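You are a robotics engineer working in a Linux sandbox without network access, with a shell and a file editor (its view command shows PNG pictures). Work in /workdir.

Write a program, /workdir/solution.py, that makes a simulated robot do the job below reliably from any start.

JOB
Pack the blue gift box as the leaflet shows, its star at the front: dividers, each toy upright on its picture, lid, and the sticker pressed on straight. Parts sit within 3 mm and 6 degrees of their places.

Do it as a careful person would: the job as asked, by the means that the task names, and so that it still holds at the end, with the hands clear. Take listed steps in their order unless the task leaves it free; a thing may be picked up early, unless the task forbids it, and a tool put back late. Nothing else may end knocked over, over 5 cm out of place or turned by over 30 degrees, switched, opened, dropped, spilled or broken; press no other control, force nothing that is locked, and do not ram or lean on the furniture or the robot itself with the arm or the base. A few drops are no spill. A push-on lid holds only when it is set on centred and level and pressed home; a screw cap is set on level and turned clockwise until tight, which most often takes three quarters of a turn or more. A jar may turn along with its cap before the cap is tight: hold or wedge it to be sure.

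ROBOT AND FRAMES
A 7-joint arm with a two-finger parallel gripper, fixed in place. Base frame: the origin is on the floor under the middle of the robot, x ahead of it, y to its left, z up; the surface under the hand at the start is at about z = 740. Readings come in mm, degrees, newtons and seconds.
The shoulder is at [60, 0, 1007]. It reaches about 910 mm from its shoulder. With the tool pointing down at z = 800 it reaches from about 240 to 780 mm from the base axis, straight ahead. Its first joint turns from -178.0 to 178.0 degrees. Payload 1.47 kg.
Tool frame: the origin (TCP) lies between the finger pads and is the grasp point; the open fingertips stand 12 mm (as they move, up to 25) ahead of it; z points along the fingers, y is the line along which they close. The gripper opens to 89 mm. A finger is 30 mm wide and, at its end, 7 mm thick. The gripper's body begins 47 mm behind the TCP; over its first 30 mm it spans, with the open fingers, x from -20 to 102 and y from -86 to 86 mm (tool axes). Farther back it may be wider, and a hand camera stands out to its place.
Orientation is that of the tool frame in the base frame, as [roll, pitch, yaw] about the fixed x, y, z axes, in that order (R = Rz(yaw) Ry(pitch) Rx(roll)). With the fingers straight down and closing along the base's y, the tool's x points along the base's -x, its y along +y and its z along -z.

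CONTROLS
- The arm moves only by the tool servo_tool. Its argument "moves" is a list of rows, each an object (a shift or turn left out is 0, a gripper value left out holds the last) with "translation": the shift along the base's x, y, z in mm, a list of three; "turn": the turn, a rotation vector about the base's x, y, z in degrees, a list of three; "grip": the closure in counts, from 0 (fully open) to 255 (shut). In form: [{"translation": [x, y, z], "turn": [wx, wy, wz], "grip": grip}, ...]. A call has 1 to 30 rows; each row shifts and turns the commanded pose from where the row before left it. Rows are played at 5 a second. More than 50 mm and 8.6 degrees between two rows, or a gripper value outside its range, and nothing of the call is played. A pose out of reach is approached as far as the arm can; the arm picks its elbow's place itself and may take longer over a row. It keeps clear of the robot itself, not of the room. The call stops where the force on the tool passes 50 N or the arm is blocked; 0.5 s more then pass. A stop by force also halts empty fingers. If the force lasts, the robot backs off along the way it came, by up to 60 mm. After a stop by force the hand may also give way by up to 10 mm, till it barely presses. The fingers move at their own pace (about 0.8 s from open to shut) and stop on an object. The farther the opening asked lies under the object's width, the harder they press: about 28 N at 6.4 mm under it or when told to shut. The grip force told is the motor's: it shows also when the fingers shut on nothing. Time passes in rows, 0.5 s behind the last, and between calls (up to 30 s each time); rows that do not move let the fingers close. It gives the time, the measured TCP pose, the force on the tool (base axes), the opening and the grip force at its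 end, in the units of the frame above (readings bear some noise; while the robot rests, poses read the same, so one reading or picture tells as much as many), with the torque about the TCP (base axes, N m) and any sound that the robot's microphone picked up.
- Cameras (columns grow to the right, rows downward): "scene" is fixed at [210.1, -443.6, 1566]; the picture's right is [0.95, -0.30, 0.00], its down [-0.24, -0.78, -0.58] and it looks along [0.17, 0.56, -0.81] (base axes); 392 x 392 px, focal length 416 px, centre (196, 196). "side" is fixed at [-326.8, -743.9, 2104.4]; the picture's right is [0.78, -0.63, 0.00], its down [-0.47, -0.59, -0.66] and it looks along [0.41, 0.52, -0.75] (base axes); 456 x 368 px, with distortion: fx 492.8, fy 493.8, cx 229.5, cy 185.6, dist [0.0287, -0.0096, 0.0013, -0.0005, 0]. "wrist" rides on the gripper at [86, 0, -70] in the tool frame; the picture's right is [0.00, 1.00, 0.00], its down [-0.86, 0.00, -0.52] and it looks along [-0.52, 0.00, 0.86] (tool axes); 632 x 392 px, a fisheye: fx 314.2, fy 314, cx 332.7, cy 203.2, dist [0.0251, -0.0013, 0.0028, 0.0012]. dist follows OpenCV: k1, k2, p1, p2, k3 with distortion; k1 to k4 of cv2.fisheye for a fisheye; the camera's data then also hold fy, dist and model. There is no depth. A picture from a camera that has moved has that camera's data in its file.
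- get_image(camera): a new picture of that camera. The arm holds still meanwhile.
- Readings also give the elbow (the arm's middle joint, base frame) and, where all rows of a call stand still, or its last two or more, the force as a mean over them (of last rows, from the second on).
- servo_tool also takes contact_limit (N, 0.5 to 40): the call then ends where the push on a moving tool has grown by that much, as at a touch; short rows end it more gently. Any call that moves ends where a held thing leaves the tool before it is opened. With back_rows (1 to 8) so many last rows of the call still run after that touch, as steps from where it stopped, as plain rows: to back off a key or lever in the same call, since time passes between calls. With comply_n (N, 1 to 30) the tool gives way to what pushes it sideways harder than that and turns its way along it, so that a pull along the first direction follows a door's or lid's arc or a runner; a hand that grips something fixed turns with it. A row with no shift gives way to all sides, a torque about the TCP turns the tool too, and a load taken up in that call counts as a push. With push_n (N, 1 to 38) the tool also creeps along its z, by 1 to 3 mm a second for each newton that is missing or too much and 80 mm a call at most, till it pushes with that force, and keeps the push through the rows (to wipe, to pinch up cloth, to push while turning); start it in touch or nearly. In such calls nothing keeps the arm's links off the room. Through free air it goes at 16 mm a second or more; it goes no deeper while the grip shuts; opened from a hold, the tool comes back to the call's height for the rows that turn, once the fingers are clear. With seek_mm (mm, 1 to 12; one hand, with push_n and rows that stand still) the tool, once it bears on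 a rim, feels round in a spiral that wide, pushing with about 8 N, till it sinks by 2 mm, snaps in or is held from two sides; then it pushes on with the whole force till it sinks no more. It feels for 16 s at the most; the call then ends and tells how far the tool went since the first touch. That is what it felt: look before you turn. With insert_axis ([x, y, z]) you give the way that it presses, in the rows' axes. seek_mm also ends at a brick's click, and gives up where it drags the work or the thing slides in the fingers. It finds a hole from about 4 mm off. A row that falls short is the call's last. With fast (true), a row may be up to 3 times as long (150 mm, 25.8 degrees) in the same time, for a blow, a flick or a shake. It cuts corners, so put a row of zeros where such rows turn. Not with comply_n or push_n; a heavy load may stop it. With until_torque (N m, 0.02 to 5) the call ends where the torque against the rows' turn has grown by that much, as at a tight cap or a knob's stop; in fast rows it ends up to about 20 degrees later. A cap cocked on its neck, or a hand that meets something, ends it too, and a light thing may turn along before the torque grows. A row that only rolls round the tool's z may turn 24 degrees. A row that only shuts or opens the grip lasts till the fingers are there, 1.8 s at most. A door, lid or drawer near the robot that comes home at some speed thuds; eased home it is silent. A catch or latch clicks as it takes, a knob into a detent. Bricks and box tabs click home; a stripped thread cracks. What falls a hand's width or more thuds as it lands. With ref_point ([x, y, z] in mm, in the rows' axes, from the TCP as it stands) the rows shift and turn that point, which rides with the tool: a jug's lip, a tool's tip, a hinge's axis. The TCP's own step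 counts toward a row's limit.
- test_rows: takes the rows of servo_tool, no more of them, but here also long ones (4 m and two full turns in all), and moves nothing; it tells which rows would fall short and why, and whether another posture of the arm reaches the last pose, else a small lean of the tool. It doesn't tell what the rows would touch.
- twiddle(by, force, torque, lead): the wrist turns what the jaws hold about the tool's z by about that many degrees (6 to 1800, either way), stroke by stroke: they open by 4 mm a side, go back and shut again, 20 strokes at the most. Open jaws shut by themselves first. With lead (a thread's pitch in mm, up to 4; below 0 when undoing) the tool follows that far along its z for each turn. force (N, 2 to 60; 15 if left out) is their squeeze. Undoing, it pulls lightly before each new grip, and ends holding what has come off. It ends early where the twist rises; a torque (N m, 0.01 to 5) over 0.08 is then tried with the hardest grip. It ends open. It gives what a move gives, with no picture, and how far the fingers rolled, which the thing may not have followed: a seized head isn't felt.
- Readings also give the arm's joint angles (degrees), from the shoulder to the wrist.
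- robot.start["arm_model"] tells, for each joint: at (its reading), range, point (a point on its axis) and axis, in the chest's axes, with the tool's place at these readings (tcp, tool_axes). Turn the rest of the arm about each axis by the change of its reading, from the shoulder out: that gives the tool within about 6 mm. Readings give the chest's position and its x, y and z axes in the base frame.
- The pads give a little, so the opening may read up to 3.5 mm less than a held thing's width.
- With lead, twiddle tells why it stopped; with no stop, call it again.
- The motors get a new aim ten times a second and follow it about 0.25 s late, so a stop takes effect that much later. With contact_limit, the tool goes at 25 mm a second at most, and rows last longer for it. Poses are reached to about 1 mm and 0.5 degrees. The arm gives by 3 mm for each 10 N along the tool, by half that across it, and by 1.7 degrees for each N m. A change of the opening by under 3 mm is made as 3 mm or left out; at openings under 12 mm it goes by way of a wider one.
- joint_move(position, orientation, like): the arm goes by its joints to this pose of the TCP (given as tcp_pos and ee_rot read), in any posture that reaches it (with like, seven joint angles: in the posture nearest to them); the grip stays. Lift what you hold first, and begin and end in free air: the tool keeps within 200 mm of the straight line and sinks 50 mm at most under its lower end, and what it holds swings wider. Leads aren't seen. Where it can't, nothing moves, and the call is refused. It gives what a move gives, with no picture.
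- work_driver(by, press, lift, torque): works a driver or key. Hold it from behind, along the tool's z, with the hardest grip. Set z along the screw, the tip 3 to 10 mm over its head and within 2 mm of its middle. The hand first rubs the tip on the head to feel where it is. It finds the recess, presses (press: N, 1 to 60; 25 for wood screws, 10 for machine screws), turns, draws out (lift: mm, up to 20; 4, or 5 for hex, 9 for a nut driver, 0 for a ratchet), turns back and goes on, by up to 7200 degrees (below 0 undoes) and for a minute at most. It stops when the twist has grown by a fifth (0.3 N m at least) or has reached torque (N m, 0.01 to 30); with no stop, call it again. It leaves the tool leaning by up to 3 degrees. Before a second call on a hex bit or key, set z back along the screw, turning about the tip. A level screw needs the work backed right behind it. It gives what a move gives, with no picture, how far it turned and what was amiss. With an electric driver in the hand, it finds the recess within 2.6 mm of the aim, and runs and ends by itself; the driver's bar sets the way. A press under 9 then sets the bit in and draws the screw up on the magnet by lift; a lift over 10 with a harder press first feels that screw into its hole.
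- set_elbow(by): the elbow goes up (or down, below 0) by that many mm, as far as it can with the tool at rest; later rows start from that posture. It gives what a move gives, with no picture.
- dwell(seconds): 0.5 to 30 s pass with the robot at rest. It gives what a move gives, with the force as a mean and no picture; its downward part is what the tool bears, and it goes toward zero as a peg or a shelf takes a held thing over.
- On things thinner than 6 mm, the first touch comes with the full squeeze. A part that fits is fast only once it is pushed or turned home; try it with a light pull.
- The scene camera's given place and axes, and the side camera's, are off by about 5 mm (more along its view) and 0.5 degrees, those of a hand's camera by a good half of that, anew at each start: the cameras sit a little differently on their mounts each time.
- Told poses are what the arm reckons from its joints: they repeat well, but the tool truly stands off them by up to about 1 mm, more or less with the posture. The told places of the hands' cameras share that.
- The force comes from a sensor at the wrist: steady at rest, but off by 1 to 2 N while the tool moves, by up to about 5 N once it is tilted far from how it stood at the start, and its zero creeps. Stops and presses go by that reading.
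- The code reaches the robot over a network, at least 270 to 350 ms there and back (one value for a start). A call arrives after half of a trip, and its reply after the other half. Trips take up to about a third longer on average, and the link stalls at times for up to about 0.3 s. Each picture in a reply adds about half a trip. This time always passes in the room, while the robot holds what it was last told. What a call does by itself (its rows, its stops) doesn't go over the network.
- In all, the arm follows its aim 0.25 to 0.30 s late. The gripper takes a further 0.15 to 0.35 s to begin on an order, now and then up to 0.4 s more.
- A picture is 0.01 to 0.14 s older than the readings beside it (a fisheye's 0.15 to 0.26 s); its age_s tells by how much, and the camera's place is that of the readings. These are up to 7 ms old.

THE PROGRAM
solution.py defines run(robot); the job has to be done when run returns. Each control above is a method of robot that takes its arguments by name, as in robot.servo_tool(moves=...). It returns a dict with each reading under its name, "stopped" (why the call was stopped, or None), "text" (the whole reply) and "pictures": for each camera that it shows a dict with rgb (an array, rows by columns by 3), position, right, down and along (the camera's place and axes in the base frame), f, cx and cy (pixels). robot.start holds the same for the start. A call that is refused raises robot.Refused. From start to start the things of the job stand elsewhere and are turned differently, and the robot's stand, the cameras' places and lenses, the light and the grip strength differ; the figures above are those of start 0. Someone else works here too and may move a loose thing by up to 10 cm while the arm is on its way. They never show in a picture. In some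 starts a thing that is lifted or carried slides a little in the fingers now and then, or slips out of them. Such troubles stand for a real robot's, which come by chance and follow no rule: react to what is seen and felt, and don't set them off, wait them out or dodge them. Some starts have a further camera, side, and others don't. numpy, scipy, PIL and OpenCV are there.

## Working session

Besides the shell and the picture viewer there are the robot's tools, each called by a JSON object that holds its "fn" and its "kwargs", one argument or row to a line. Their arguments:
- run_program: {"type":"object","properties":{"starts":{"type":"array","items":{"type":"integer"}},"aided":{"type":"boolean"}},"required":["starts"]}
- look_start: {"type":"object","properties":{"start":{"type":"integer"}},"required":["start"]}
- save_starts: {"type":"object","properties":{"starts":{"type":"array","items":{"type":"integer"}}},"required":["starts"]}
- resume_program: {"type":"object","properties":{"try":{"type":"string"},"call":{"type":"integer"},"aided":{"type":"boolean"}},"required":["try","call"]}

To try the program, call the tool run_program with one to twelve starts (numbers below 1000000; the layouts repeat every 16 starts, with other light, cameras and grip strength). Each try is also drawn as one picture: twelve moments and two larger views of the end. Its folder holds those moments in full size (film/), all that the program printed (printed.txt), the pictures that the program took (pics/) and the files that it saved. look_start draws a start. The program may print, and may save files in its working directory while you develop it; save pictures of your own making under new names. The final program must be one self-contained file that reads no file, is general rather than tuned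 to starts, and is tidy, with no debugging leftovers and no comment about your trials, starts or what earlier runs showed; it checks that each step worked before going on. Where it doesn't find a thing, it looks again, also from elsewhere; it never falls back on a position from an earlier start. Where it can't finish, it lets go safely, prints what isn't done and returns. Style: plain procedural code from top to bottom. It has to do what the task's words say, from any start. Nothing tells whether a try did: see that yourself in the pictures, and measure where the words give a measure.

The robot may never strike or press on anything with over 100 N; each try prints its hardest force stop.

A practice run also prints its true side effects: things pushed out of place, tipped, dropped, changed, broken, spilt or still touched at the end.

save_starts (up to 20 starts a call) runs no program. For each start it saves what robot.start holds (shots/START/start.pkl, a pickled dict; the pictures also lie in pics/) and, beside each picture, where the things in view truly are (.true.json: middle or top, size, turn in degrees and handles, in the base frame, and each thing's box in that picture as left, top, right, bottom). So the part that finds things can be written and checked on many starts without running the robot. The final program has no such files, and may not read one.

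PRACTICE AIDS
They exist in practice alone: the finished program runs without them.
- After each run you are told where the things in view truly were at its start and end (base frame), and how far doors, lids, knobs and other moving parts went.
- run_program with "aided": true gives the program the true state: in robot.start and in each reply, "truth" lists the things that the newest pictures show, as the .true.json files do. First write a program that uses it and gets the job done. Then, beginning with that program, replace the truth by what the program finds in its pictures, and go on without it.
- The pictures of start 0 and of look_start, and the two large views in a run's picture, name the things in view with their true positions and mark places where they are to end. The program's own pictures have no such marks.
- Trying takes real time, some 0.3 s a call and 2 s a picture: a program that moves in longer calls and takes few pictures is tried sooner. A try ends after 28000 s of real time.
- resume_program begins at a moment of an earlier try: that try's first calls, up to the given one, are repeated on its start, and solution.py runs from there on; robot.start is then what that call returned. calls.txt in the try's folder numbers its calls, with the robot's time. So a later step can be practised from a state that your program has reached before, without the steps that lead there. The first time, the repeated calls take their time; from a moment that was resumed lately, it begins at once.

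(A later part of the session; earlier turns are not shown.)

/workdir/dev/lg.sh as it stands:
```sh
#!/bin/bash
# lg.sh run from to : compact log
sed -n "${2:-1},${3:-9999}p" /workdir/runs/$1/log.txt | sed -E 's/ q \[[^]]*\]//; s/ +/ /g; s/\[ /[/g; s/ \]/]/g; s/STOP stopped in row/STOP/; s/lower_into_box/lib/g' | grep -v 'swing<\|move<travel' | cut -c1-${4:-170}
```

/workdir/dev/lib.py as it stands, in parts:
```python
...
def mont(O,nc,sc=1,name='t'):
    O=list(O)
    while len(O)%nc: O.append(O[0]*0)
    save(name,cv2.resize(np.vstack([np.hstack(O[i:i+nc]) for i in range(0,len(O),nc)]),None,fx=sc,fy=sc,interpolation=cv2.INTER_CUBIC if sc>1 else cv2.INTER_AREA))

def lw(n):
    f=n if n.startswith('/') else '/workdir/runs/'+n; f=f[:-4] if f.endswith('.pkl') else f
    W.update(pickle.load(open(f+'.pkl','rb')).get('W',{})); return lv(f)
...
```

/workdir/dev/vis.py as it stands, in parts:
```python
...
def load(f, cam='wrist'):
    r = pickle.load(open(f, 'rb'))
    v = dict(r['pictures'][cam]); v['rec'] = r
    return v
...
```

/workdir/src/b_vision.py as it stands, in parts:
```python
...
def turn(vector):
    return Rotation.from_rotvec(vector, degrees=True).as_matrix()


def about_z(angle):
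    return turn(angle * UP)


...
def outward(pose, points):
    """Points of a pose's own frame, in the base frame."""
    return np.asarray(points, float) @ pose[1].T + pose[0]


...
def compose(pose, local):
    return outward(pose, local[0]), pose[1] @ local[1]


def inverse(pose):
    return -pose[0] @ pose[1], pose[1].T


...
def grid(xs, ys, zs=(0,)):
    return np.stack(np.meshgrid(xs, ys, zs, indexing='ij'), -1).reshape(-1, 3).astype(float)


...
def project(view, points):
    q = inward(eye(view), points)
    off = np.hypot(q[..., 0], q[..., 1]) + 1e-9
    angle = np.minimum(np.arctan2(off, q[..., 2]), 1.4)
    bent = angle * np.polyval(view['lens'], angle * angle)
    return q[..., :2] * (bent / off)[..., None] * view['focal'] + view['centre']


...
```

```bash
cd /workdir; ls runs/012_start21 runs/004_start0 runs/003_start0| head -80; ls v; cat truth_tab.py; python3 truth_tab.py | head -60
```

```text
runs/003_start0:
calls.txt
film
film.png
leaf0.pkl
leaf1.pkl
leaf2.pkl
leaf3.pkl
leaf4.pkl
leaf5.pkl
leaf6.pkl
obj0.pkl
obj1.pkl
obj10.pkl
obj2.pkl
obj3.pkl
obj4.pkl
obj5.pkl
obj6.pkl
obj7.pkl
obj8.pkl
obj9.pkl
pics
printed.txt
solution.py

runs/004_start0:
box0.pkl
box1.pkl
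box2.pkl
box3.pkl
box4.pkl
box5.pkl
box6.pkl
box7.pkl
calls.txt
film
film.png
fing128.pkl
fing224.pkl
fing255.pkl
pics
printed.txt
solution.py

runs/012_start21:
bell.pkl
cal0.pkl
cal1.pkl
cal2.pkl
cal3.pkl
cal4.pkl
cal5.pkl
calls.txt
cupcake.pkl
div0.pkl
div1.pkl
div2.pkl
div3.pkl
drum.pkl
film
film.png
leaf.pkl
lid.pkl
lighthouse.pkl
pics
printed.txt
rocket.pkl
skittle.pkl
solution.py
st0.pkl
st1.pkl
st2.pkl
st3.pkl
st4.pkl
st5.pkl
start.pkl
sv0.pkl
sv1.pkl
sv2.pkl
all_scene.png
all_side.png
all_wrist.png
leaf.png
leaf0.png
obj.png
s0_scene.png
s0_side.png
s0_wrist.png
t.png
t2.png
import json,glob
for i in range(16):
    T={}
    for f in glob.glob(f'shots/{i}/pics/*.true.json'):
        for t in json.load(open(f))['things']:
            T[(t['name'],tuple(t['centre']))]=t
    print('--',i)
    print('  '.join(f"{k[0].replace('wooden ','')}:{[int(a) for a in t['centre']]}/{int(t['yaw'])}" for k,t in sorted(T.items())))
    print('   sizes', {k[0]:t['size'] for k,t in T.items() if 'wooden' not in k[0]}, {a for t in T.values() for a in t})
-- 0
gift sticker:[610, -116, 816]/-96  long divider:[356, 451, 763]/-77  long divider:[423, 466, 763]/-77  ribboned lid:[547, 405, 762]/-90  short divider:[323, 444, 763]/-77  short divider:[390, 459, 763]/-77  toy gift box:[479, 163, 771]/-89  bell:[590, 23, 766]/13  cupcake:[349, 280, 766]/-160  drum:[290, 252, 763]/-27  lighthouse:[356, 197, 766]/69  rocket:[562, -111, 766]/-168  skittle:[333, -241, 766]/-172  toadstool:[279, 25, 766]/-101  tower:[391, -210, 766]/-69  tree:[415, -26, 766]/-120
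   sizes {'toy gift box': [176.0, 158.0, 62.0], 'long divider': [169.0, 3.0, 36.0], 'short divider': [151.0, 3.0, 36.0], 'ribboned lid': [184.0, 166.0, 45.0], 'gift sticker': [44.0, 56.0, 0.0]} {'yaw', 'tilt', 'centre', 'size', 'foot_top_z', 'name', 'box'}
-- 1
gift sticker:[478, -115, 816]/-75  long divider:[303, 417, 763]/-95  long divider:[370, 411, 763]/-95  ribboned lid:[496, 420, 762]/-89  short divider:[269, 420, 763]/-95  short divider:[337, 414, 763]/-95  toy gift box:[442, 187, 771]/-75  bell:[296, 58, 766]/-89  cupcake:[375, -146, 766]/30  drum:[302, -101, 763]/-166  lighthouse:[284, 258, 766]/53  rocket:[211, 285, 766]/-143  skittle:[379, -6, 766]/26  toadstool:[248, 174, 766]/85  tower:[519, 23, 766]/-21  tree:[453, -229, 766]/25
   sizes {'toy gift box': [176.0, 158.0, 62.0], 'long divider': [169.0, 3.0, 36.0], 'short divider': [151.0, 3.0, 36.0], 'ribboned lid': [184.0, 166.0, 45.0], 'gift sticker': [44.0, 56.0, 0.0]} {'yaw', 'tilt', 'centre', 'size', 'foot_top_z', 'name', 'box'}
-- 2
gift sticker:[517, 441, 816]/-75  long divider:[14, 604, 763]/-48  long divider:[65, 650, 763]/-48  ribboned lid:[153, 749, 762]/-48  short divider:[-11, 582, 763]/-48  short divider:[39, 627, 763]/-48  toy gift box:[251, 545, 771]/-51  bell:[421, 558, 766]/-173  cupcake:[340, 301, 766]/135  drum:[376, 477, 763]/-106  lighthouse:[311, 671, 766]/-41  rocket:[424, 163, 766]/-35  skittle:[481, 356, 766]/91  toadstool:[479, 261, 766]/160  tower:[510, 153, 766]/159  tree:[306, 380, 766]/-129
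   sizes {'toy gift box': [176.0, 158.0, 62.0], 'long divider': [169.0, 3.0, 36.0], 'short divider': [151.0, 3.0, 36.0], 'ribboned lid': [184.0, 166.0, 45.0], 'gift sticker': [44.0, 56.0, 0.0]} {'yaw', 'tilt', 'centre', 'size', 'foot_top_z', 'name', 'box'}
-- 3
gift sticker:[562, 447, 816]/-44  long divider:[35, 600, 763]/-54  long divider:[90, 640, 763]/-54  ribboned lid:[136, 779, 762]/-45  short divider:[8, 580, 763]/-54  short divider:[63, 620, 763]/-54  toy gift box:[274, 552, 771]/-44  bell:[353, 205, 766]/-49  cupcake:[136, 429, 766]/-145  drum:[288, 307, 763]/162  lighthouse:[502, 358, 766]/-20  rocket:[452, 528, 766]/-142  skittle:[88, 474, 766]/-151  toadstool:[255, 393, 766]/73  tower:[451, 428, 766]/-115  tree:[351, 375, 766]/-34
   sizes {'toy gift box': [176.0, 158.0, 62.0], 'long divider': [169.0, 3.0, 36.0], 'short divider': [151.0, 3.0, 36.0], 'ribboned lid': [184.0, 166.0, 45.0], 'gift sticker': [44.0, 56.0, 0.0]} {'yaw', 'tilt', 'centre', 'size', 'foot_top_z', 'name', 'box'}
-- 4
gift sticker:[482, 404, 816]/-51  long divider:[-33, 567, 763]/-40  long divider:[11, 619, 763]/-40  ribboned lid:[106, 723, 762]/-127  short divider:[-55, 541, 763]/-40  short divider:[-11, 593, 763]/-40  toy gift box:[227, 522, 771]/-51  bell:[121, 334, 766]/-147  cupcake:[402, 525, 766]/-117  drum:[97, 414, 763]/8  lighthouse:[333, 437, 766]/-168  rocket:[337, 158, 766]/-87  skittle:[398, 259, 766]/41  toadstool:[560, 287, 766]/-120  tower:[209, 270, 766]/5  tree:[201, 360, 766]/143
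   sizes {'toy gift box': [176.0, 158.0, 62.0], 'long divider': [169.0, 3.0, 36.0], 'short divider': [151.0, 3.0, 36.0], 'ribboned lid': [184.0, 166.0, 45.0], 'gift sticker': [44.0, 56.0, 0.0]} {'yaw', 'tilt', 'centre', 'size', 'foot_top_z', 'name', 'box'}
-- 5
gift sticker:[509, 1, 816]/-77  long divider:[336, 545, 763]/-82  long divider:[404, 555, 763]/-82  ribboned lid:[550, 531, 762]/85  short divider:[303, 541, 763]/-82  short divider:[370, 550, 763]/-82  toy gift box:[467, 298, 771]/27  bell:[440, -128, 766]/49  cupcake:[302, 319, 766]/172  drum:[401, 49, 763]/157  lighthouse:[408, -48, 766]/-63  rocket:[424, -237, 766]/57  skittle:[311, 49, 766]/-20  toadstool:[353, -79, 766]/5  tower:[611, -121, 766]/-111  tree:[563, 131, 766]/25
   sizes {'toy gift box': [176.0, 158.0, 62.0], 'long divider': [169.0, 3.0, 36.0], 'short divider': [151.0, 3.0, 36.0], 'ribboned lid': [184.0, 166.0, 45.0], 'gift sticker': [44.0, 56.0, 0.0]} {'yaw', 'tilt', 'centre', 'size', 'foot_top_z', 'name', 'box'}
-- 6
gift sticker:[621, 28, 816]/-88  long divider:[394, 547, 763]/-96  long divider:[461, 540, 763]/-96  ribboned lid:[592, 531, 762]/-87  short divider:[360, 551, 763]/-96  short divider:[428, 543, 763]/-96  toy gift box:[519, 231, 771]/179  bell:[365, 170, 766]/-152  cupcake:[529, 372, 766]/85  drum:[418, 33, 763]/119  lighthouse:[625, -72, 766]/-131  rocket:[654, 242, 766]/-61  skittle:[498, 93, 766]/59  toadstool:[387, 339, 766]/131  tower:[355, 37, 766]/40  tree:[448, -113, 766]/117
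   sizes {'toy gift box': [176.0, 158.0, 62.0], 'long divider': [169.0, 3.0, 36.0], 'short divider': [151.0, 3.0, 36.0], 'ribboned lid': [184.0, 166.0, 45.0], 'gift sticker': [44.0, 56.0, 0.0]} {'yaw', 'tilt', 'centre', 'size', 'foot_top_z', 'name', 'box'}
-- 7
gift sticker:[565, -20, 816]/-85  long divider:[349, 466, 763]/-86  long divider:[417, 471, 763]/-86  ribboned lid:[545, 536, 762]/-97  short divider:[315, 463, 763]/-86  short divider:[383, 469, 763]/-86  toy gift box:[441, 265, 771]/-88  bell:[306, 191, 766]/-13  cupcake:[376, -34, 766]/170  drum:[436, 102, 763]/-82  lighthouse:[372, 31, 766]/98  rocket:[516, 64, 766]/150  skittle:[601, 231, 766]/126  toadstool:[366, 131, 766]/-144  tower:[512, -15, 766]/-24  tree:[465, -116, 766]/-129
   sizes {'toy gift box': [176.0, 158.0, 62.0], 'long divider': [169.0, 3.0, 36.0], 'short divider': [151.0, 3.0, 36.0], 'ribboned lid': [184.0, 166.0, 45.0], 'gift sticker': [44.0, 56.0, 0.0]} {'yaw', 'tilt', 'centre', 'size', 'foot_top_z', 'name', 'box'}
-- 8
gift sticker:[593, -28, 816]/-97  long divider:[330, 536, 763]/-82  long divider:[397, 546, 763]/-82  ribboned lid:[530, 542, 762]/-92  short divider:[296, 531, 763]/-82  short divider:[363, 541, 763]/-82  toy gift box:[502, 278, 771]/-96  bell:[395, 46, 766]/126  cupcake:[348, -203, 766]/-98  drum:[351, -74, 763]/168  lighthouse:[490, -126, 766]/26  rocket:[316, 354, 766]/-98  skittle:[600, 86, 766]/-174  toadstool:[308, 216, 766]/-3  tower:[506, 94, 766]/84  tree:[313, 152, 766]/140
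   sizes {'toy gift box': [176.0, 158.0, 62.0], 'long divider': [169.0, 3.0, 36.0], 'short divider': [151.0, 3.0, 36.0], 'ribboned lid': [184.0, 166.0, 45.0], 'gift sticker': [44.0, 56.0, 0.0]} {'yaw', 'tilt', 'centre', 'size', 'foot_top_z', 'name', 'box'}
-- 9
gift sticker:[538, -145, 816]/-82  long divider:[333, 382, 763]/-91  long divider:[401, 380, 763]/-91  ribboned lid:[520, 432, 762]/92  short divider:[299, 382, 763]/-91  short divider:[367, 381, 763]/-91  toy gift box:[493, 156, 771]/-84  bell:[313, 169, 766]/150  cupcake:[356, 13, 766]/94  drum:[585, -16, 763]/92  lighthouse:[592, 294, 766]/68  rocket:[362, 242, 766]/109  skittle:[318, -296, 766]/100  toadstool:[491, -67, 766]/15  tower:[296, -158, 766]/-62  tree:[405, -73, 766]/-84
   sizes {'toy gift box': [176.0, 158.0, 62.0], 'long divider': [169.0, 3.0, 36.0], 'short divider': [151.0, 3.0, 36.0], 'ribboned lid': [184.0, 166.0, 45.0], 'gift sticker': [44.0, 56.0, 0.0]} {'yaw', 'tilt', 'centre', 'size', 'foot_top_z', 'name', 'box'}
-- 10
gift sticker:[596, 446, 816]/-66  long divider:[2, 618, 763]/-55  long divider:[58, 657, 763]/-55  ribboned lid:[150, 739, 762]/-45  short divider:[-25, 598, 763]/-55  short divider:[30, 637, 763]/-55  toy gift box:[327, 506, 771]/53  bell:[403, 314, 766]/-69  cupcake:[330, 266, 766]/-22  drum:[108, 407, 763]/-103  lighthouse:[483, 352, 766]/127  rocket:[460, 415, 766]/-117  skittle:[455, 76, 766]/45  toadstool:[274, 340, 766]/-173  tower:[436, 247, 766]/-173  tree:[571, 207, 766]/-154
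   sizes {'toy gift box': [176.0, 158.0, 62.0], 'long divider': [169.0, 3.0, 36.0], 'short divider': [151.0, 3.0, 36.0], 'ribboned lid': [184.0, 166.0, 45.0], 'gift sticker': [44.0, 56.0, 0.0]} {'yaw', 'tilt', 'centre', 'size', 'foot_top_z', 'name', 'box'}
-- 11
gift sticker:[536, 325, 816]/-50  long divider:[-12, 574, 763]/-46  long divider:[37, 620, 763]/-46  ribboned lid:[155, 671, 762]/-45  short divider:[-37, 550, 763]/-46  short divider:[12, 597, 763]/-46  toy gift box:[270, 491, 771]/59  bell:[446, 49, 766]/159  cupcake:[69, 471, 766]/167  drum:[350, 315, 763]/-21  lighthouse:[453, 396, 766]/23  rocket:[366, 199, 766]/-135  skittle:[142, 405, 766]/48  toadstool:[191, 339, 766]/101  tower:[540, 253, 766]/-28  tree:[449, 295, 766]/-93
   sizes {'toy gift box': [176.0, 158.0, 62.0], 'long divider': [169.0, 3.0, 36.0], 'short divider': [151.0, 3.0, 36.0], 'ribboned lid': [184.0, 166.0, 45.0], 'gift sticker': [44.0, 56.0, 0.0]} {'yaw', 'tilt', 'centre', 'size', 'foot_top_z', 'name', 'box'}
-- 12
gift sticker:[582, -81, 816]/-122  long divider:[330, 476, 763]/-95  long divider:[398, 471, 763]/-95  ribboned lid:[535, 493, 762]/99  short divider:[296, 479, 763]/-95  short divider:[364, 474, 763]/-95  toy gift box:[455, 254, 771]/-87  bell:[322, 75, 766]/166  cupcake:[302, 163, 766]/-158  drum:[389, 31, 763]/142  lighthouse:[589, 155, 766]/119  rocket:[475, -137, 766]/-123  skittle:[296, 222, 766]/-65  toadstool:[411, -205, 766]/-98  tower:[447, -56, 766]/99  tree:[527, 67, 766]/-86
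   sizes {'toy gift box': [176.0, 158.0, 62.0], 'long divider': [169.0, 3.0, 36.0], 'short divider': [151.0, 3.0, 36.0], 'ribboned lid': [184.0, 166.0, 45.0], 'gift sticker': [44.0, 56.0, 0.0]} {'yaw', 'tilt', 'centre', 'size', 'foot_top_z', 'name', 'box'}
-- 13
gift sticker:[540, 411, 816]/-30  long divider:[33, 543, 763]/-43  long divider:[79, 593, 763]/-43  ribboned lid:[112, 735, 762]/-43  short divider:[10, 518, 763]/-43  short divider:[56, 568, 763]/-43  toy gift box:[286, 537, 771]/44  bell:[470, 278, 766]/-95  cupcake:[473, 182, 766]/99  drum:[95, 436, 763]/-35  lighthouse:[222, 635, 766]/43  rocket:[269, 336, 766]/-1  skittle:[358, 306, 766]/-52  toadstool:[299, 216, 766]/-40  tower:[383, 450, 766]/-86  tree:[538, 307, 766]/-19
   sizes {'toy gift box': [176.0, 158.0, 62.0], 'long divider': [169.0, 3.0, 36.0], 'short divider': [151.0, 3.0, 36.0], 'ribboned lid': [184.0, 166.0, 45.0], 'gift sticker': [44.0, 56.0, 0.0]} {'yaw', 'tilt', 'centre', 'size', 'foot_top_z', 'name', 'box'}
-- 14
gift sticker:[567, 399, 816]/-68  long divider:[55, 587, 763]/-32  long divider:[92, 645, 763]/-32  ribboned lid:[171, 744, 762]/-45  short divider:[37, 558, 763]/-32  short divider:[74, 616, 763]/-32  toy gift box:[298, 489, 771]/-41  bell:[391, 183, 766]/-98  cupcake:[440, 547, 766]/68  drum:[561, 178, 763]/-159  lighthouse:[237, 621, 766]/168  rocket:[509, 492, 766]/171  skittle:[422, 397, 766]/-39  toadstool:[351, 327, 766]/36  tower:[201, 388, 766]/18  tree:[459, 341, 766]/148
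   sizes {'toy gift box': [176.0, 158.0, 62.0], 'long divider': [169.0, 3.0, 36.0], 'short divider': [151.0, 3.0, 36.0], 'ribboned lid': [184.0, 166.0, 45.0], 'gift sticker': [44.0, 56.0, 0.0]} {'yaw', 'tilt', 'centre', 'size', 'foot_top_z', 'name', 'box'}
-- 15
gift sticker:[537, -58, 816]/-126  long divider:[286, 392, 763]/-93  long divider:[353, 389, 763]/-93  ribboned lid:[496, 473, 762]/-99  short divider:[252, 394, 763]/-93  short divider:[320, 391, 763]/-93  toy gift box:[470, 237, 771]/-91  bell:[263, -64, 766]/-13  cupcake:[361, -96, 766]/-162  drum:[245, 182, 763]/122  lighthouse:[449, 76, 766]/-87  rocket:[334, 213, 766]/86  skittle:[451, -122, 766]/89  toadstool:[376, -33, 766]/-22  tower:[306, -147, 766]/-11  tree:[355, 30, 766]/177
   sizes {'toy gift box': [176.0, 158.0, 62.0], 'long divider': [169.0, 3.0, 36.0], 'short divider': [151.0, 3.0, 36.0], 'ribboned lid': [184.0, 166.0, 45.0], 'gift sticker': [44.0, 56.0, 0.0]} {'yaw', 'tilt', 'centre', 'size', 'foot_top_z', 'name', 'box'}
```

View /workdir/v/leaf.png

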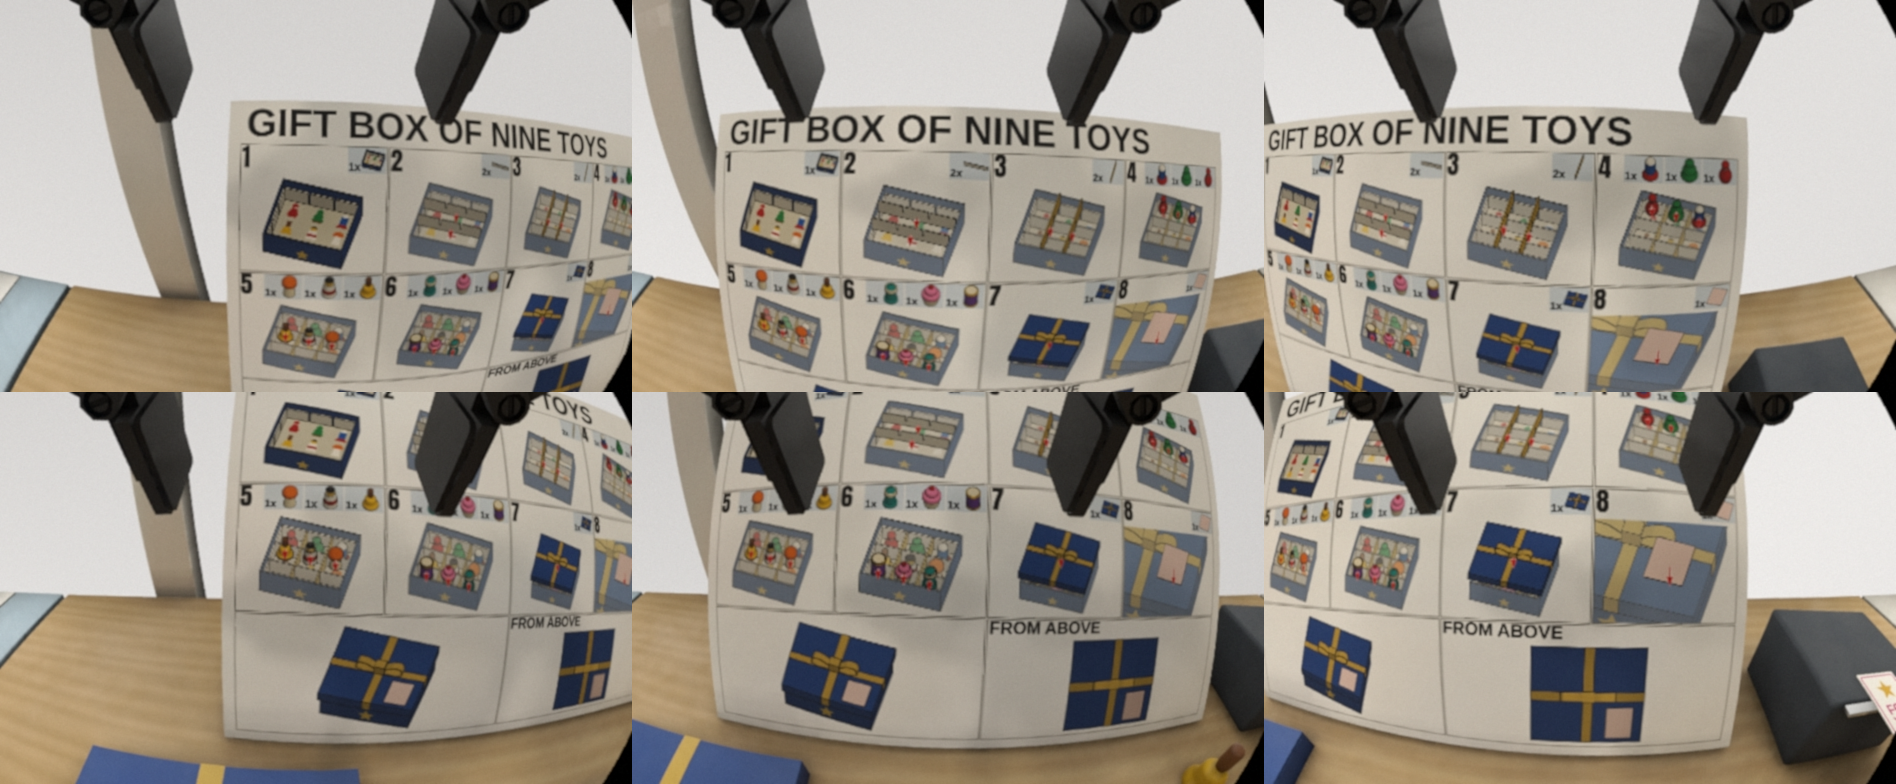

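{"fn": "look_start", "kwargs": {
  "start": 5
}}

```text
time_s: 0.0
tcp_pos: [349.6, 146.4, 1028.1]
ee_rot: [179.9, 0.0, 180.0]
contact_force: [0.0, 0.0, 0.0]
wrist_torque: [0.0, 0.0, 0.0]
width: 88.9
grasp_force: 0.0
joint angles: [66.2, -36.3, -30.4, 134.3, -17.7, 78.5, -135.5]
elbow: [28.9, -136.1, 1270.0]
chest position: [0.0, 0.1, 1007.1]
chest axes: [[1.0, 0.0004, 0.0], [-0.0004, 1.0, 0.0], [0.0, 0.0, 1.0]]
pictures: runs/019_start5/pics/000_scene.png, runs/019_start5/pics/000_wrist.png, runs/019_start5/pics/000_side.png
```

View /workdir/runs/019_start5/pics/000_scene.png

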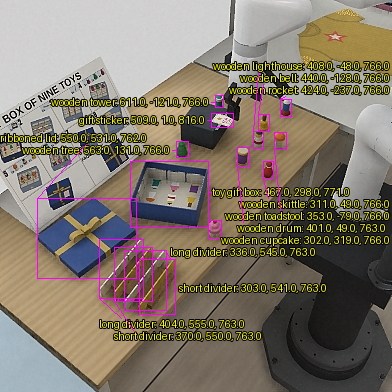

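```bash
cd /workdir; dev/lg.sh 017_start1 1 140 200; cat runs/017_start1/printed.txt
```

```text
 #1 1s grip<survey [455.9, -81.1, 1049.8] F [-0.1, 0.0, 0.0] w 88.9
#3 p000 look<look_from<survey 
#6 p001 look<look_from<survey 
#9 p002 look<look_from<survey 
#11 p003 look<look_from<survey 
#13 p004 look<look_from<survey 
#15 p005 look<look_from<survey 
 seek box [([437.0, 186.0], 0.69), ([437.0, 186.0], 0.69)]
#18 p006 look<look_from<study_box 
#21 p007 look<look_from<study_box 
 #22 34s move<lift<travel [452.3, 152.8, 930.1] F [0.3, 0.3, -0.3] w 88.9
#24 p008 look<look_from<study_box 
#27 p009 look<look_from<study_box 
#29 p010 look<look_from<study_box 
#31 p011 look<look_from<study_box 
 study_box [1.7 -0.8 4.7 0. 0.3 -0.7] [440.6 186.1 739.7] [0. 0. -74.8] {'rocket': (55.5, 49.5), 'tree': (0, 49.5), 'skittle': (-55.5, 49.5), 'toadstool': (55.5, 0), 'lighthouse': (0, 0), 'bell': (-55
 seek lid [([500.0, 422.0], 0.8), ([499.0, 422.0], 0.79), ([499.0, 422.0], 0.79)]
 seek sticker [([477.0, -117.0], 0.89), ([777.0, 291.0], 0.54), ([390.0, -147.0], 0.49)]
 seek skittle [([376.0, -7.0], 1.08), ([376.0, -7.0], 0.85), ([376.0, -7.0], 0.84)]
 seek tree [([453.0, -230.0], 1.18), ([453.0, -230.0], 0.91), ([453.0, -230.0], 0.91)]
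 seek rocket [([211.0, 284.0], 0.81), ([370.0, -7.0], 0.41)]
 seek bell [([291.0, 57.0], 1.12), ([291.0, 57.0], 0.92), ([281.0, 374.0], 0.69)]
 seek lighthouse [([282.0, 258.0], 0.62)]
 seek toadstool [([245.0, 170.0], 1.03), ([245.0, 170.0], 0.78), ([245.0, 170.0], 0.75)]
 seek drum [([298.0, -102.0], 0.8), ([298.0, -102.0], 0.6), ([298.0, -102.0], 0.58)]
 seek cupcake [([372.0, -146.0], 1.09), ([372.0, -145.0], 0.71), ([288.0, 258.0], 0.45)]
 seek tower [([519.0, 22.0], 1.07), ([516.0, 23.0], 0.76), ([516.0, 23.0], 0.69)]
 seek long divider [([300.0, 420.0], 0.77), ([366.0, 405.0], 0.76)]
 #32 64s grip<locate<fit_divider [434.1, 133.0, 929.9] F [-0.5, 0.2, -0.2] w 20.0
#35 p012 look<look_from<locate 
 refit long divider [301.5 416.5 780.7] [0. 0. 85.6] d [-3.4 -1.8 0.] q 1.00 TRUE [303.0, 417.0, 763.0] -95.0 tilt 0
 #36 71s move<take<fit_divider [301.0, 411.7, 820.0] F [-0.4, 1.0, 0.4] w 20.0
 #37 73s move<take<fit_divider [300.9, 411.0, 791.2] F [-0.3, 0.3, -0.1] w 20.0
 #38 74s grip<take<fit_divider [301.1, 411.0, 791.5] F [0.2, 0.3, -0.3] w 2.9
#39 p013 look<take<fit_divider HELD long divider [-0.1 0.3 29.1] tilt 1 w 2.9
 #40 77s move<lift<take [300.7, 410.9, 821.6] F [-0.5, 0.4, 0.0] w 2.9
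 #41 78s move<lift<take [301.3, 411.7, 867.0] F [-0.4, 0.4, -0.1] w 2.9
 #42 80s move<lift<travel [300.9, 411.4, 929.0] F [-0.6, 0.6, -0.1] w 2.9
#45 p014 look<look_from<lib HELD long divider [0.1 0.2 29.2] tilt 0 w 2.9
 refit long divider [463.5 191.5 871.7] [-0.1 0. -74.7] d [0.4 -1.7 -0.] q 1.00 TRUE [465.0, 193.0, 854.0] -75.0 tilt 0
 held_pose long divider [3.1 -0. 11.7] [180. 12.1 180.] -> [2.7 -1.7 11.6] [180. 12.1 180.]
 refit box [440.4 185.8 739.7] [0. 0. -74.8] d [0.3 -0.2 0.] q 0.98 TRUE [442.0, 187.0, 771.0] -75.0 tilt 0
 #46 87s move<lib<fit_divider [467.3, 187.3, 860.4] F [0.0, 0.3, -0.1] w 2.9
 #47 88s move<lib<fit_divider [468.1, 188.0, 852.3] F [-0.4, 0.5, 0.1] w 2.9
 #48 92s move<lift<lib [468.0, 187.7, 797.9] F [-0.3, 0.4, -0.3] w 2.9
 #49 94s move<lift<lib [468.2, 187.2, 790.6] F [0.0, 0.3, 0.3] w 2.9 STOP
 #50 96s grip<let_go<fit_divider [467.4, 188.2, 790.4] F [-0.4, 0.4, -0.1] w 12.7
 #51 97s move<lift<let_go [467.3, 187.4, 818.0] F [-0.3, 0.8, 0.2] w 12.7
 #52 98s move<lift<let_go [467.6, 187.0, 868.3] F [-0.5, 0.3, -0.1] w 12.7
 seek long divider [([300.0, 420.0], 0.77), ([366.0, 405.0], 0.76)]
 #53 104s grip<locate<fit_divider [467.8, 187.3, 868.2] F [-0.5, 0.4, 0.0] w 20.0
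 #54 105s move<lift<travel [467.6, 187.3, 929.7] F [-0.3, 0.6, 0.0] w 20.0
#57 p015 look<look_from<locate 
 refit long divider None d None q 0.00 TRUE [369.0, 411.0, 763.0] -95.0 tilt 0
 #58 110s grip<locate<fit_divider [299.8, 414.5, 881.7] F [0.0, 0.3, -0.2] w 20.0
#60 p016 look<look_from<locate 
 refit long divider [368.1 410. 780.7] [0. 0. 85.5] d [5.2 -1.7 0.] q 0.95 TRUE [369.0, 411.0, 763.0] -95.0 tilt 0
 #61 115s move<take<fit_divider [367.3, 404.6, 819.7] F [-0.5, 0.6, -0.2] w 20.0
 #62 117s move<take<fit_divider [367.0, 404.6, 791.6] F [-0.7, 0.2, -0.2] w 20.0
 #63 119s grip<take<fit_divider [367.8, 404.5, 791.6] F [0.0, 0.6, 0.1] w 2.9
#64 p017 look<take<fit_divider HELD long divider [0.4 0.5 29.3] tilt 1 w 2.9
 #65 121s move<lift<take [367.7, 405.2, 821.6] F [-0.2, 0.6, -0.1] w 2.9
 #66 122s move<lift<take [367.9, 404.5, 866.9] F [-0.6, 0.3, -0.2] w 2.9
 #67 124s move<lift<travel [367.7, 404.5, 929.2] F [-0.3, 0.5, -0.4] w 2.9
#70 p018 look<look_from<lib HELD long divider [-0.4 -0.6 28.9] tilt 0 w 2.9
 refit long divider [414.4 179.4 871.5] [-0.1 -0.2 -74.5] d [0. -2.3 0.] q 1.00 TRUE [416.0, 180.0, 854.0] -75.0 tilt 0
 held_pose long divider [3.1 -0. 11.8] [180. 12.1 180.] -> [3.1 -2.3 11.8] [-180. 12.1 -180.]
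 refit box [441.3 186.7 739.7] [0. 0. -74.1] d [-0.6 1.1 0.] q 0.94 TRUE [443.0, 187.0, 771.0] -75.0 tilt 0
 #71 129s move<lib<fit_divider [421.0, 175.5, 859.8] F [-0.3, 0.5, 0.1] w 2.9
 #72 130s move<lib<fit_divider [420.6, 175.6, 853.2] F [0.1, 0.4, -0.4] w 2.9
 #73 132s move<lift<lib [421.5, 175.9, 846.4] F [-0.1, 0.5, -0.7] w 2.9 STOP
 #74 133s move<lift<lib [420.7, 175.8, 861.1] F [-0.1, 0.6, -0.4] w 2.9
#76 p019 look<look_from<lib HELD long divider [0.5 -0.2 29.5] tilt 1 w 2.9
 refit long divider [417.5 179.7 871.8] [-0.3 0.2 -74.] d [-0.4 0.2 -0.] q 1.00 TRUE [419.0, 181.0, 854.0] -74.0 tilt 1
 held_pose long divider [3.1 -2.3 11.8] [-180. 12.1 -180.] -> [3.5 -2.1 11.9] [180. 12.1 180.]
 refit box [441.2 187.2 739.7] [0. 0. -74.2] d [-0.6 0.1 0.] q 0.97 TRUE [443.0, 187.0, 771.0] -75.0 tilt 0
 #77 136s move<lib<fit_divider [420.9, 175.4, 860.3] F [-0.3, 0.5, -0.3] w 2.9
 #78 137s move<lib<fit_divider [421.0, 175.3, 852.6] F [-0.2, 0.2, -0.2] w 2.9
 #79 141s move<lift<lib [421.1, 175.4, 797.5] F [0.0, 0.2, -0.4] w 2.9
 #80 143s move<lift<lib [421.3, 175.1, 791.1] F [-0.3, 1.0, 0.1] w 2.9 STOP
 #81 145s grip<let_go<fit_divider [421.4, 175.1, 791.1] F [-0.2, 0.8, -0.1] w 12.7
 #82 146s move<lift<let_go [420.8, 175.0, 818.9] F [-0.1, 0.6, -0.3] w 12.7
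 #83 147s move<lift<let_go [421.4, 175.3, 869.6] F [0.0, 0.4, 0.2] w 12.7
 seek short divider [([333.0, 417.0], 0.75), ([267.0, 423.0], 0.74), ([483.0, -636.0], 0.67)]
 #84 152s grip<locate<fit_divider [420.6, 175.0, 869.1] F [-0.5, 0.6, -0.1] w 20.0
 #85 153s move<lift<travel [420.6, 175.4, 929.7] F [-0.4, 0.7, -0.5] w 20.0
#88 p020 look<look_from<locate 
 refit short divider [333.9 413.4 780.7] [0. 0. 85.9] d [-3.5 -1.2 0.] q 1.00 TRUE [335.0, 414.0, 763.0] -95.0 tilt 0
 #89 159s move<take<fit_divider [334.5, 408.1, 819.9] F [-0.2, 0.9, 0.5] w 20.0
 #90 160s move<take<fit_divider [333.2, 408.1, 792.2] F [-0.3, 0.5, -0.2] w 20.0
 #91 162s grip<take<fit_divider [333.3, 408.1, 792.4] F [-0.2, 0.4, 0.0] w 2.9
#92 p021 look<take<fit_divider HELD short divider [-0.3 0.3 30.] tilt 0 w 2.9
 #93 164s move<lift<take [333.2, 408.0, 822.2] F [0.0, 0.4, -0.3] w 2.9
 #94 166s move<lift<take [333.3, 407.5, 866.8] F [-0.5, 0.8, -0.4] w 2.9
 #95 167s move<lift<travel [333.2, 408.0, 929.4] F [-0.2, 0.6, -0.5] w 2.9
#98 p022 look<look_from<lib HELD short divider [-0.2 -0.3 30.1] tilt 0 w 2.9
 refit short divider [447.4 162.3 870.8] [-0.1 0. -164.3] d [0.8 -1.1 -0.] q 1.00 TRUE [449.0, 162.0, 853.0] -164.0 tilt 0
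 held_pose short divider [2.8 0. 12.6] [180. 12. 180.] -> [2. -1.1 12.4] [-180. 12. -180.]
 refit box [441.6 187.5 739.7] [0. 0. -74.] d [-0.2 0.5 0.] q 0.89 TRUE [443.0, 188.0, 771.0] -75.0 tilt 0
 #99 173s move<lib<fit_divider [444.9, 158.7, 861.4] F [-0.6, 0.8, 0.0] w 2.9
 #100 174s move<lib<fit_divider [444.7, 159.0, 852.6] F [-0.2, 0.9, -0.1] w 2.9
 #101 178s move<lift<lib [445.2, 159.1, 798.3] F [-0.3, 0.8, -0.3] w 2.9
 #102 181s move<lift<lib [445.4, 159.4, 791.3] F [-0.8, 0.6, 0.6] w 2.9 STOP
 #103 182s grip<let_go<fit_divider [445.4, 159.3, 791.2] F [-0.6, 0.6, 0.0] w 12.7
 #104 184s move<lift<let_go [445.3, 157.7, 819.0] F [-0.6, 0.5, -0.2] w 12.7
 #105 186s move<lift<let_go [445.2, 158.1, 869.6] F [-0.2, 1.0, -0.3] w 12.7
 seek short divider [([333.0, 417.0], 0.75), ([267.0, 423.0], 0.74), ([483.0, -636.0], 0.67)]
 #106 190s grip<locate<fit_divider [445.3, 158.2, 869.1] F [-0.2, 0.9, -0.2] w 20.0
 #107 192s move<lift<travel [444.8, 157.8, 929.3] F [-0.5, 0.5, 0.0] w 20.0
press 1.2069978165932298
cpu 39 pics 77
```

```bash
cd /workdir/dev; grep -h "^!" ../runs/017_start*/printed.txt; grep -h -i "left the tool" -r ../runs/017_start*/calls.txt | head -3; cat > f1.py <<'E'
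from lib import *
O=[]
for n in ['017_start1/p001','017_start2/p002','017_start4/p001']:
    v=lw(n); W['mount']=np.zeros(6); w=v['rec']['width']
    row=[]
    for side in (-1,1):
        c=project(v,outward(v['tool'],(0,side*w/2,5)))
        off=np.round(c-[55,60]).astype(int); sc=5
        im=v['raw'][off[1]:off[1]+110,off[0]:off[0]+110]
        im=np.clip(255*(im/255.)**0.6,0,255).astype(np.uint8)
        im=cv2.resize(im,None,fx=sc,fy=sc,interpolation=cv2.INTER_CUBIC)
        for p in grid((-15,15),(side*w/2,side*(w/2+7)),(12.2,2.2,-7.8,-17.8)):
            q=(project(v,outward(v['tool'],p))-off+.5)*sc
            cv2.circle(im,np.int32(q),2,(255,0,0),-1)
        O.append(im)
mont([O[i] for i in (0,2,4,1,3,5)],3)
E
python3 f1.py
```

```text
! 335 move<lift<take stopped in row 4: the held thing left the tool; the commanded pose is now the me
! 65 move<lift<take stopped in row 4: the held thing left the tool; the commanded pose is now the me
! 134 move<lift<travel stopped in row 2: the held thing left the tool; the commanded pose is now the me heard: thud
```

View /workdir/v/t.png

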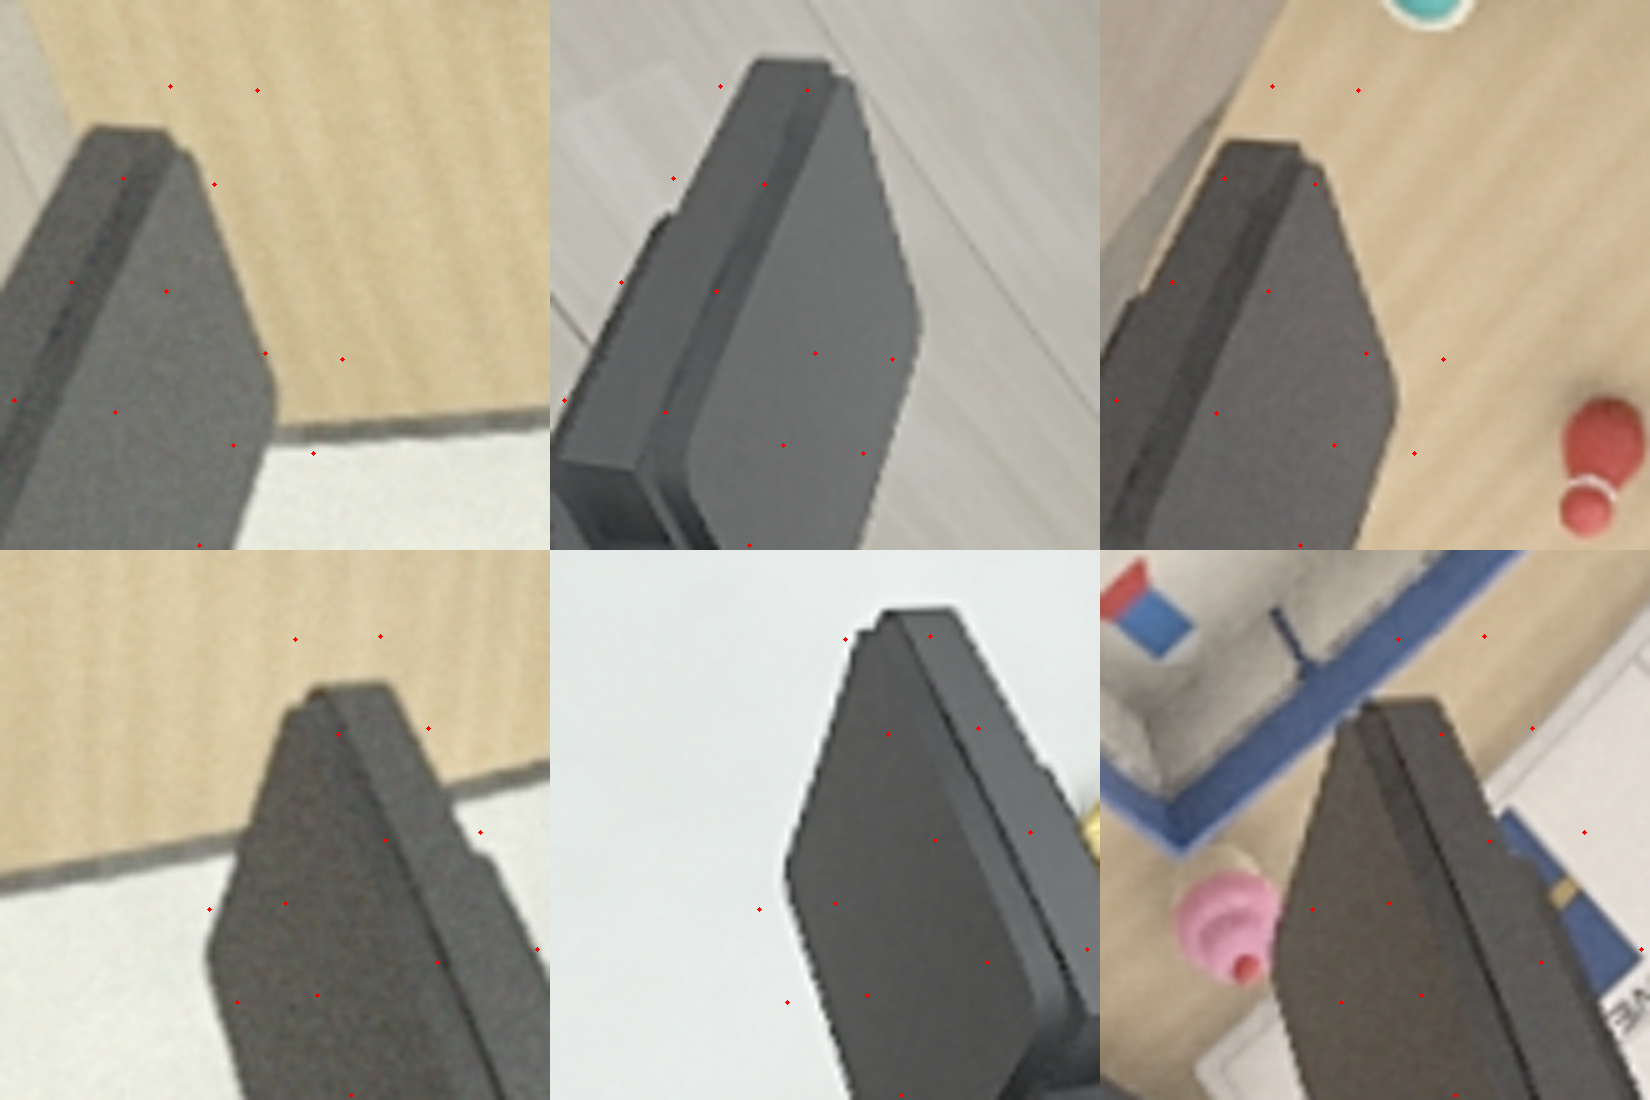

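{"fn": "save_starts", "kwargs": {
  "starts": [100,101,102,103,104,105,106,107,108,109,110,111,112,113,114,115,116,117,118,119]
}}

```text
shots/100: start.pkl, pics/000_scene.true.json, pics/000_wrist.true.json, pics/000_side.true.json
shots/101: start.pkl, pics/000_scene.true.json, pics/000_wrist.true.json, pics/000_side.true.json
shots/102: start.pkl, pics/000_scene.true.json, pics/000_wrist.true.json, pics/000_side.true.json
shots/103: start.pkl, pics/000_scene.true.json, pics/000_wrist.true.json, pics/000_side.true.json
shots/104: start.pkl, pics/000_scene.true.json, pics/000_wrist.true.json, pics/000_side.true.json
shots/105: start.pkl, pics/000_scene.true.json, pics/000_wrist.true.json, pics/000_side.true.json
shots/106: start.pkl, pics/000_scene.true.json, pics/000_wrist.true.json, pics/000_side.true.json
shots/107: start.pkl, pics/000_scene.true.json, pics/000_wrist.true.json, pics/000_side.true.json
shots/108: start.pkl, pics/000_scene.true.json, pics/000_wrist.true.json, pics/000_side.true.json
shots/109: start.pkl, pics/000_scene.true.json, pics/000_wrist.true.json, pics/000_side.true.json
shots/110: start.pkl, pics/000_scene.true.json, pics/000_wrist.true.json, pics/000_side.true.json
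shots/111: start.pkl, pics/000_scene.true.json, pics/000_wrist.true.json, pics/000_side.true.json
shots/112: start.pkl, pics/000_scene.true.json, pics/000_wrist.true.json, pics/000_side.true.json
shots/113: start.pkl, pics/000_scene.true.json, pics/000_wrist.true.json, pics/000_side.true.json
shots/114: start.pkl, pics/000_scene.true.json, pics/000_wrist.true.json, pics/000_side.true.json
shots/115: start.pkl, pics/000_scene.true.json, pics/000_wrist.true.json, pics/000_side.true.json
shots/116: start.pkl, pics/000_scene.true.json, pics/000_wrist.true.json, pics/000_side.true.json
shots/117: start.pkl, pics/000_scene.true.json, pics/000_wrist.true.json, pics/000_side.true.json
shots/118: start.pkl, pics/000_scene.true.json, pics/000_wrist.true.json, pics/000_side.true.json
shots/119: start.pkl, pics/000_scene.true.json, pics/000_wrist.true.json, pics/000_side.true.json
```

{"fn": "save_starts", "kwargs": {
  "starts": [120,121,122,123,124,125,126,127,128,129,130,131,132,133,134,135,136,137,138,139]
}}

```text
shots/120: start.pkl, pics/000_scene.true.json, pics/000_wrist.true.json, pics/000_side.true.json
shots/121: start.pkl, pics/000_scene.true.json, pics/000_wrist.true.json, pics/000_side.true.json
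shots/122: start.pkl, pics/000_scene.true.json, pics/000_wrist.true.json, pics/000_side.true.json
shots/123: start.pkl, pics/000_scene.true.json, pics/000_wrist.true.json, pics/000_side.true.json
shots/124: start.pkl, pics/000_scene.true.json, pics/000_wrist.true.json, pics/000_side.true.json
shots/125: start.pkl, pics/000_scene.true.json, pics/000_wrist.true.json, pics/000_side.true.json
shots/126: start.pkl, pics/000_scene.true.json, pics/000_wrist.true.json, pics/000_side.true.json
shots/127: start.pkl, pics/000_scene.true.json, pics/000_wrist.true.json, pics/000_side.true.json
shots/128: start.pkl, pics/000_scene.true.json, pics/000_wrist.true.json, pics/000_side.true.json
shots/129: start.pkl, pics/000_scene.true.json, pics/000_wrist.true.json, pics/000_side.true.json
shots/130: start.pkl, pics/000_scene.true.json, pics/000_wrist.true.json, pics/000_side.true.json
shots/131: start.pkl, pics/000_scene.true.json, pics/000_wrist.true.json, pics/000_side.true.json
shots/132: start.pkl, pics/000_scene.true.json, pics/000_wrist.true.json, pics/000_side.true.json
shots/133: start.pkl, pics/000_scene.true.json, pics/000_wrist.true.json, pics/000_side.true.json
shots/134: start.pkl, pics/000_scene.true.json, pics/000_wrist.true.json, pics/000_side.true.json
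shots/135: start.pkl, pics/000_scene.true.json, pics/000_wrist.true.json, pics/000_side.true.json
shots/136: start.pkl, pics/000_scene.true.json, pics/000_wrist.true.json, pics/000_side.true.json
shots/137: start.pkl, pics/000_scene.true.json, pics/000_wrist.true.json, pics/000_side.true.json
shots/138: start.pkl, pics/000_scene.true.json, pics/000_wrist.true.json, pics/000_side.true.json
shots/139: start.pkl, pics/000_scene.true.json, pics/000_wrist.true.json, pics/000_side.true.json
```

{"fn": "save_starts", "kwargs": {
  "starts": [140,141,142,143,144,145,146,147,148,149,150,151,152,153,154,155,156,157,158,159]
}}

```text
shots/140: start.pkl, pics/000_scene.true.json, pics/000_wrist.true.json, pics/000_side.true.json
shots/141: start.pkl, pics/000_scene.true.json, pics/000_wrist.true.json, pics/000_side.true.json
shots/142: start.pkl, pics/000_scene.true.json, pics/000_wrist.true.json, pics/000_side.true.json
shots/143: start.pkl, pics/000_scene.true.json, pics/000_wrist.true.json, pics/000_side.true.json
shots/144: start.pkl, pics/000_scene.true.json, pics/000_wrist.true.json, pics/000_side.true.json
shots/145: start.pkl, pics/000_scene.true.json, pics/000_wrist.true.json, pics/000_side.true.json
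shots/146: start.pkl, pics/000_scene.true.json, pics/000_wrist.true.json, pics/000_side.true.json
shots/147: start.pkl, pics/000_scene.true.json, pics/000_wrist.true.json, pics/000_side.true.json
shots/148: start.pkl, pics/000_scene.true.json, pics/000_wrist.true.json, pics/000_side.true.json
shots/149: start.pkl, pics/000_scene.true.json, pics/000_wrist.true.json, pics/000_side.true.json
shots/150: start.pkl, pics/000_scene.true.json, pics/000_wrist.true.json, pics/000_side.true.json
shots/151: start.pkl, pics/000_scene.true.json, pics/000_wrist.true.json, pics/000_side.true.json
shots/152: start.pkl, pics/000_scene.true.json, pics/000_wrist.true.json, pics/000_side.true.json
shots/153: start.pkl, pics/000_scene.true.json, pics/000_wrist.true.json, pics/000_side.true.json
shots/154: start.pkl, pics/000_scene.true.json, pics/000_wrist.true.json, pics/000_side.true.json
shots/155: start.pkl, pics/000_scene.true.json, pics/000_wrist.true.json, pics/000_side.true.json
shots/156: start.pkl, pics/000_scene.true.json, pics/000_wrist.true.json, pics/000_side.true.json
shots/157: start.pkl, pics/000_scene.true.json, pics/000_wrist.true.json, pics/000_side.true.json
shots/158: start.pkl, pics/000_scene.true.json, pics/000_wrist.true.json, pics/000_side.true.json
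shots/159: start.pkl, pics/000_scene.true.json, pics/000_wrist.true.json, pics/000_side.true.json
```

```bash
cd /workdir/dev; cat > f2.py <<'E'
from lib import *
A=[]
for f in sorted(glob.glob('/workdir/shots/*/start.pkl')):
    r=pickle.load(open(f,'rb')); p=r['pictures']['wrist']
    tool=np.array(r['tcp_pos']),Rotation.from_euler('xyz',r['ee_rot'],True).as_matrix()
    ax=Rotation.from_matrix(np.array([p['right'],p['down'],p['along']]).T).as_matrix()
    c=compose(inverse(tool),(np.array(p['position']),ax))
    A.append(np.r_[c[0],Rotation.from_matrix((about_z(90)@turn([-31.15,0,0])).T@c[1]).as_rotvec(degrees=True),p['f'],p['fy'],p['cx'],p['cy'],r['width'],p['rgb'].shape[:2]])
A=np.array(A); print(len(A)); print(A.mean(0)); print(A.std(0)); print(A.min(0)); print(A.max(0))
print(p.keys())
E
python3 f2.py
```

```text
76
[ 86.2    0.   -70.24   0.01   0.01  -0.   314.2  314.   332.7  203.2   88.81 392.   632.  ]
[0.44 0.45 0.15 0.06 0.06 0.06 0.   0.   0.   0.   0.07 0.   0.  ]
[ 85.5   -0.9  -70.5   -0.13  -0.17  -0.17 314.2  314.   332.7  203.2   88.7  392.   632.  ]
[ 87.1    0.8  -69.9    0.15   0.13   0.13 314.2  314.   332.7  203.2   89.   392.   632.  ]
dict_keys(['position', 'right', 'down', 'along', 'f', 'cx', 'cy', 'fy', 'dist', 'model', 'age_s', 'rgb'])
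```

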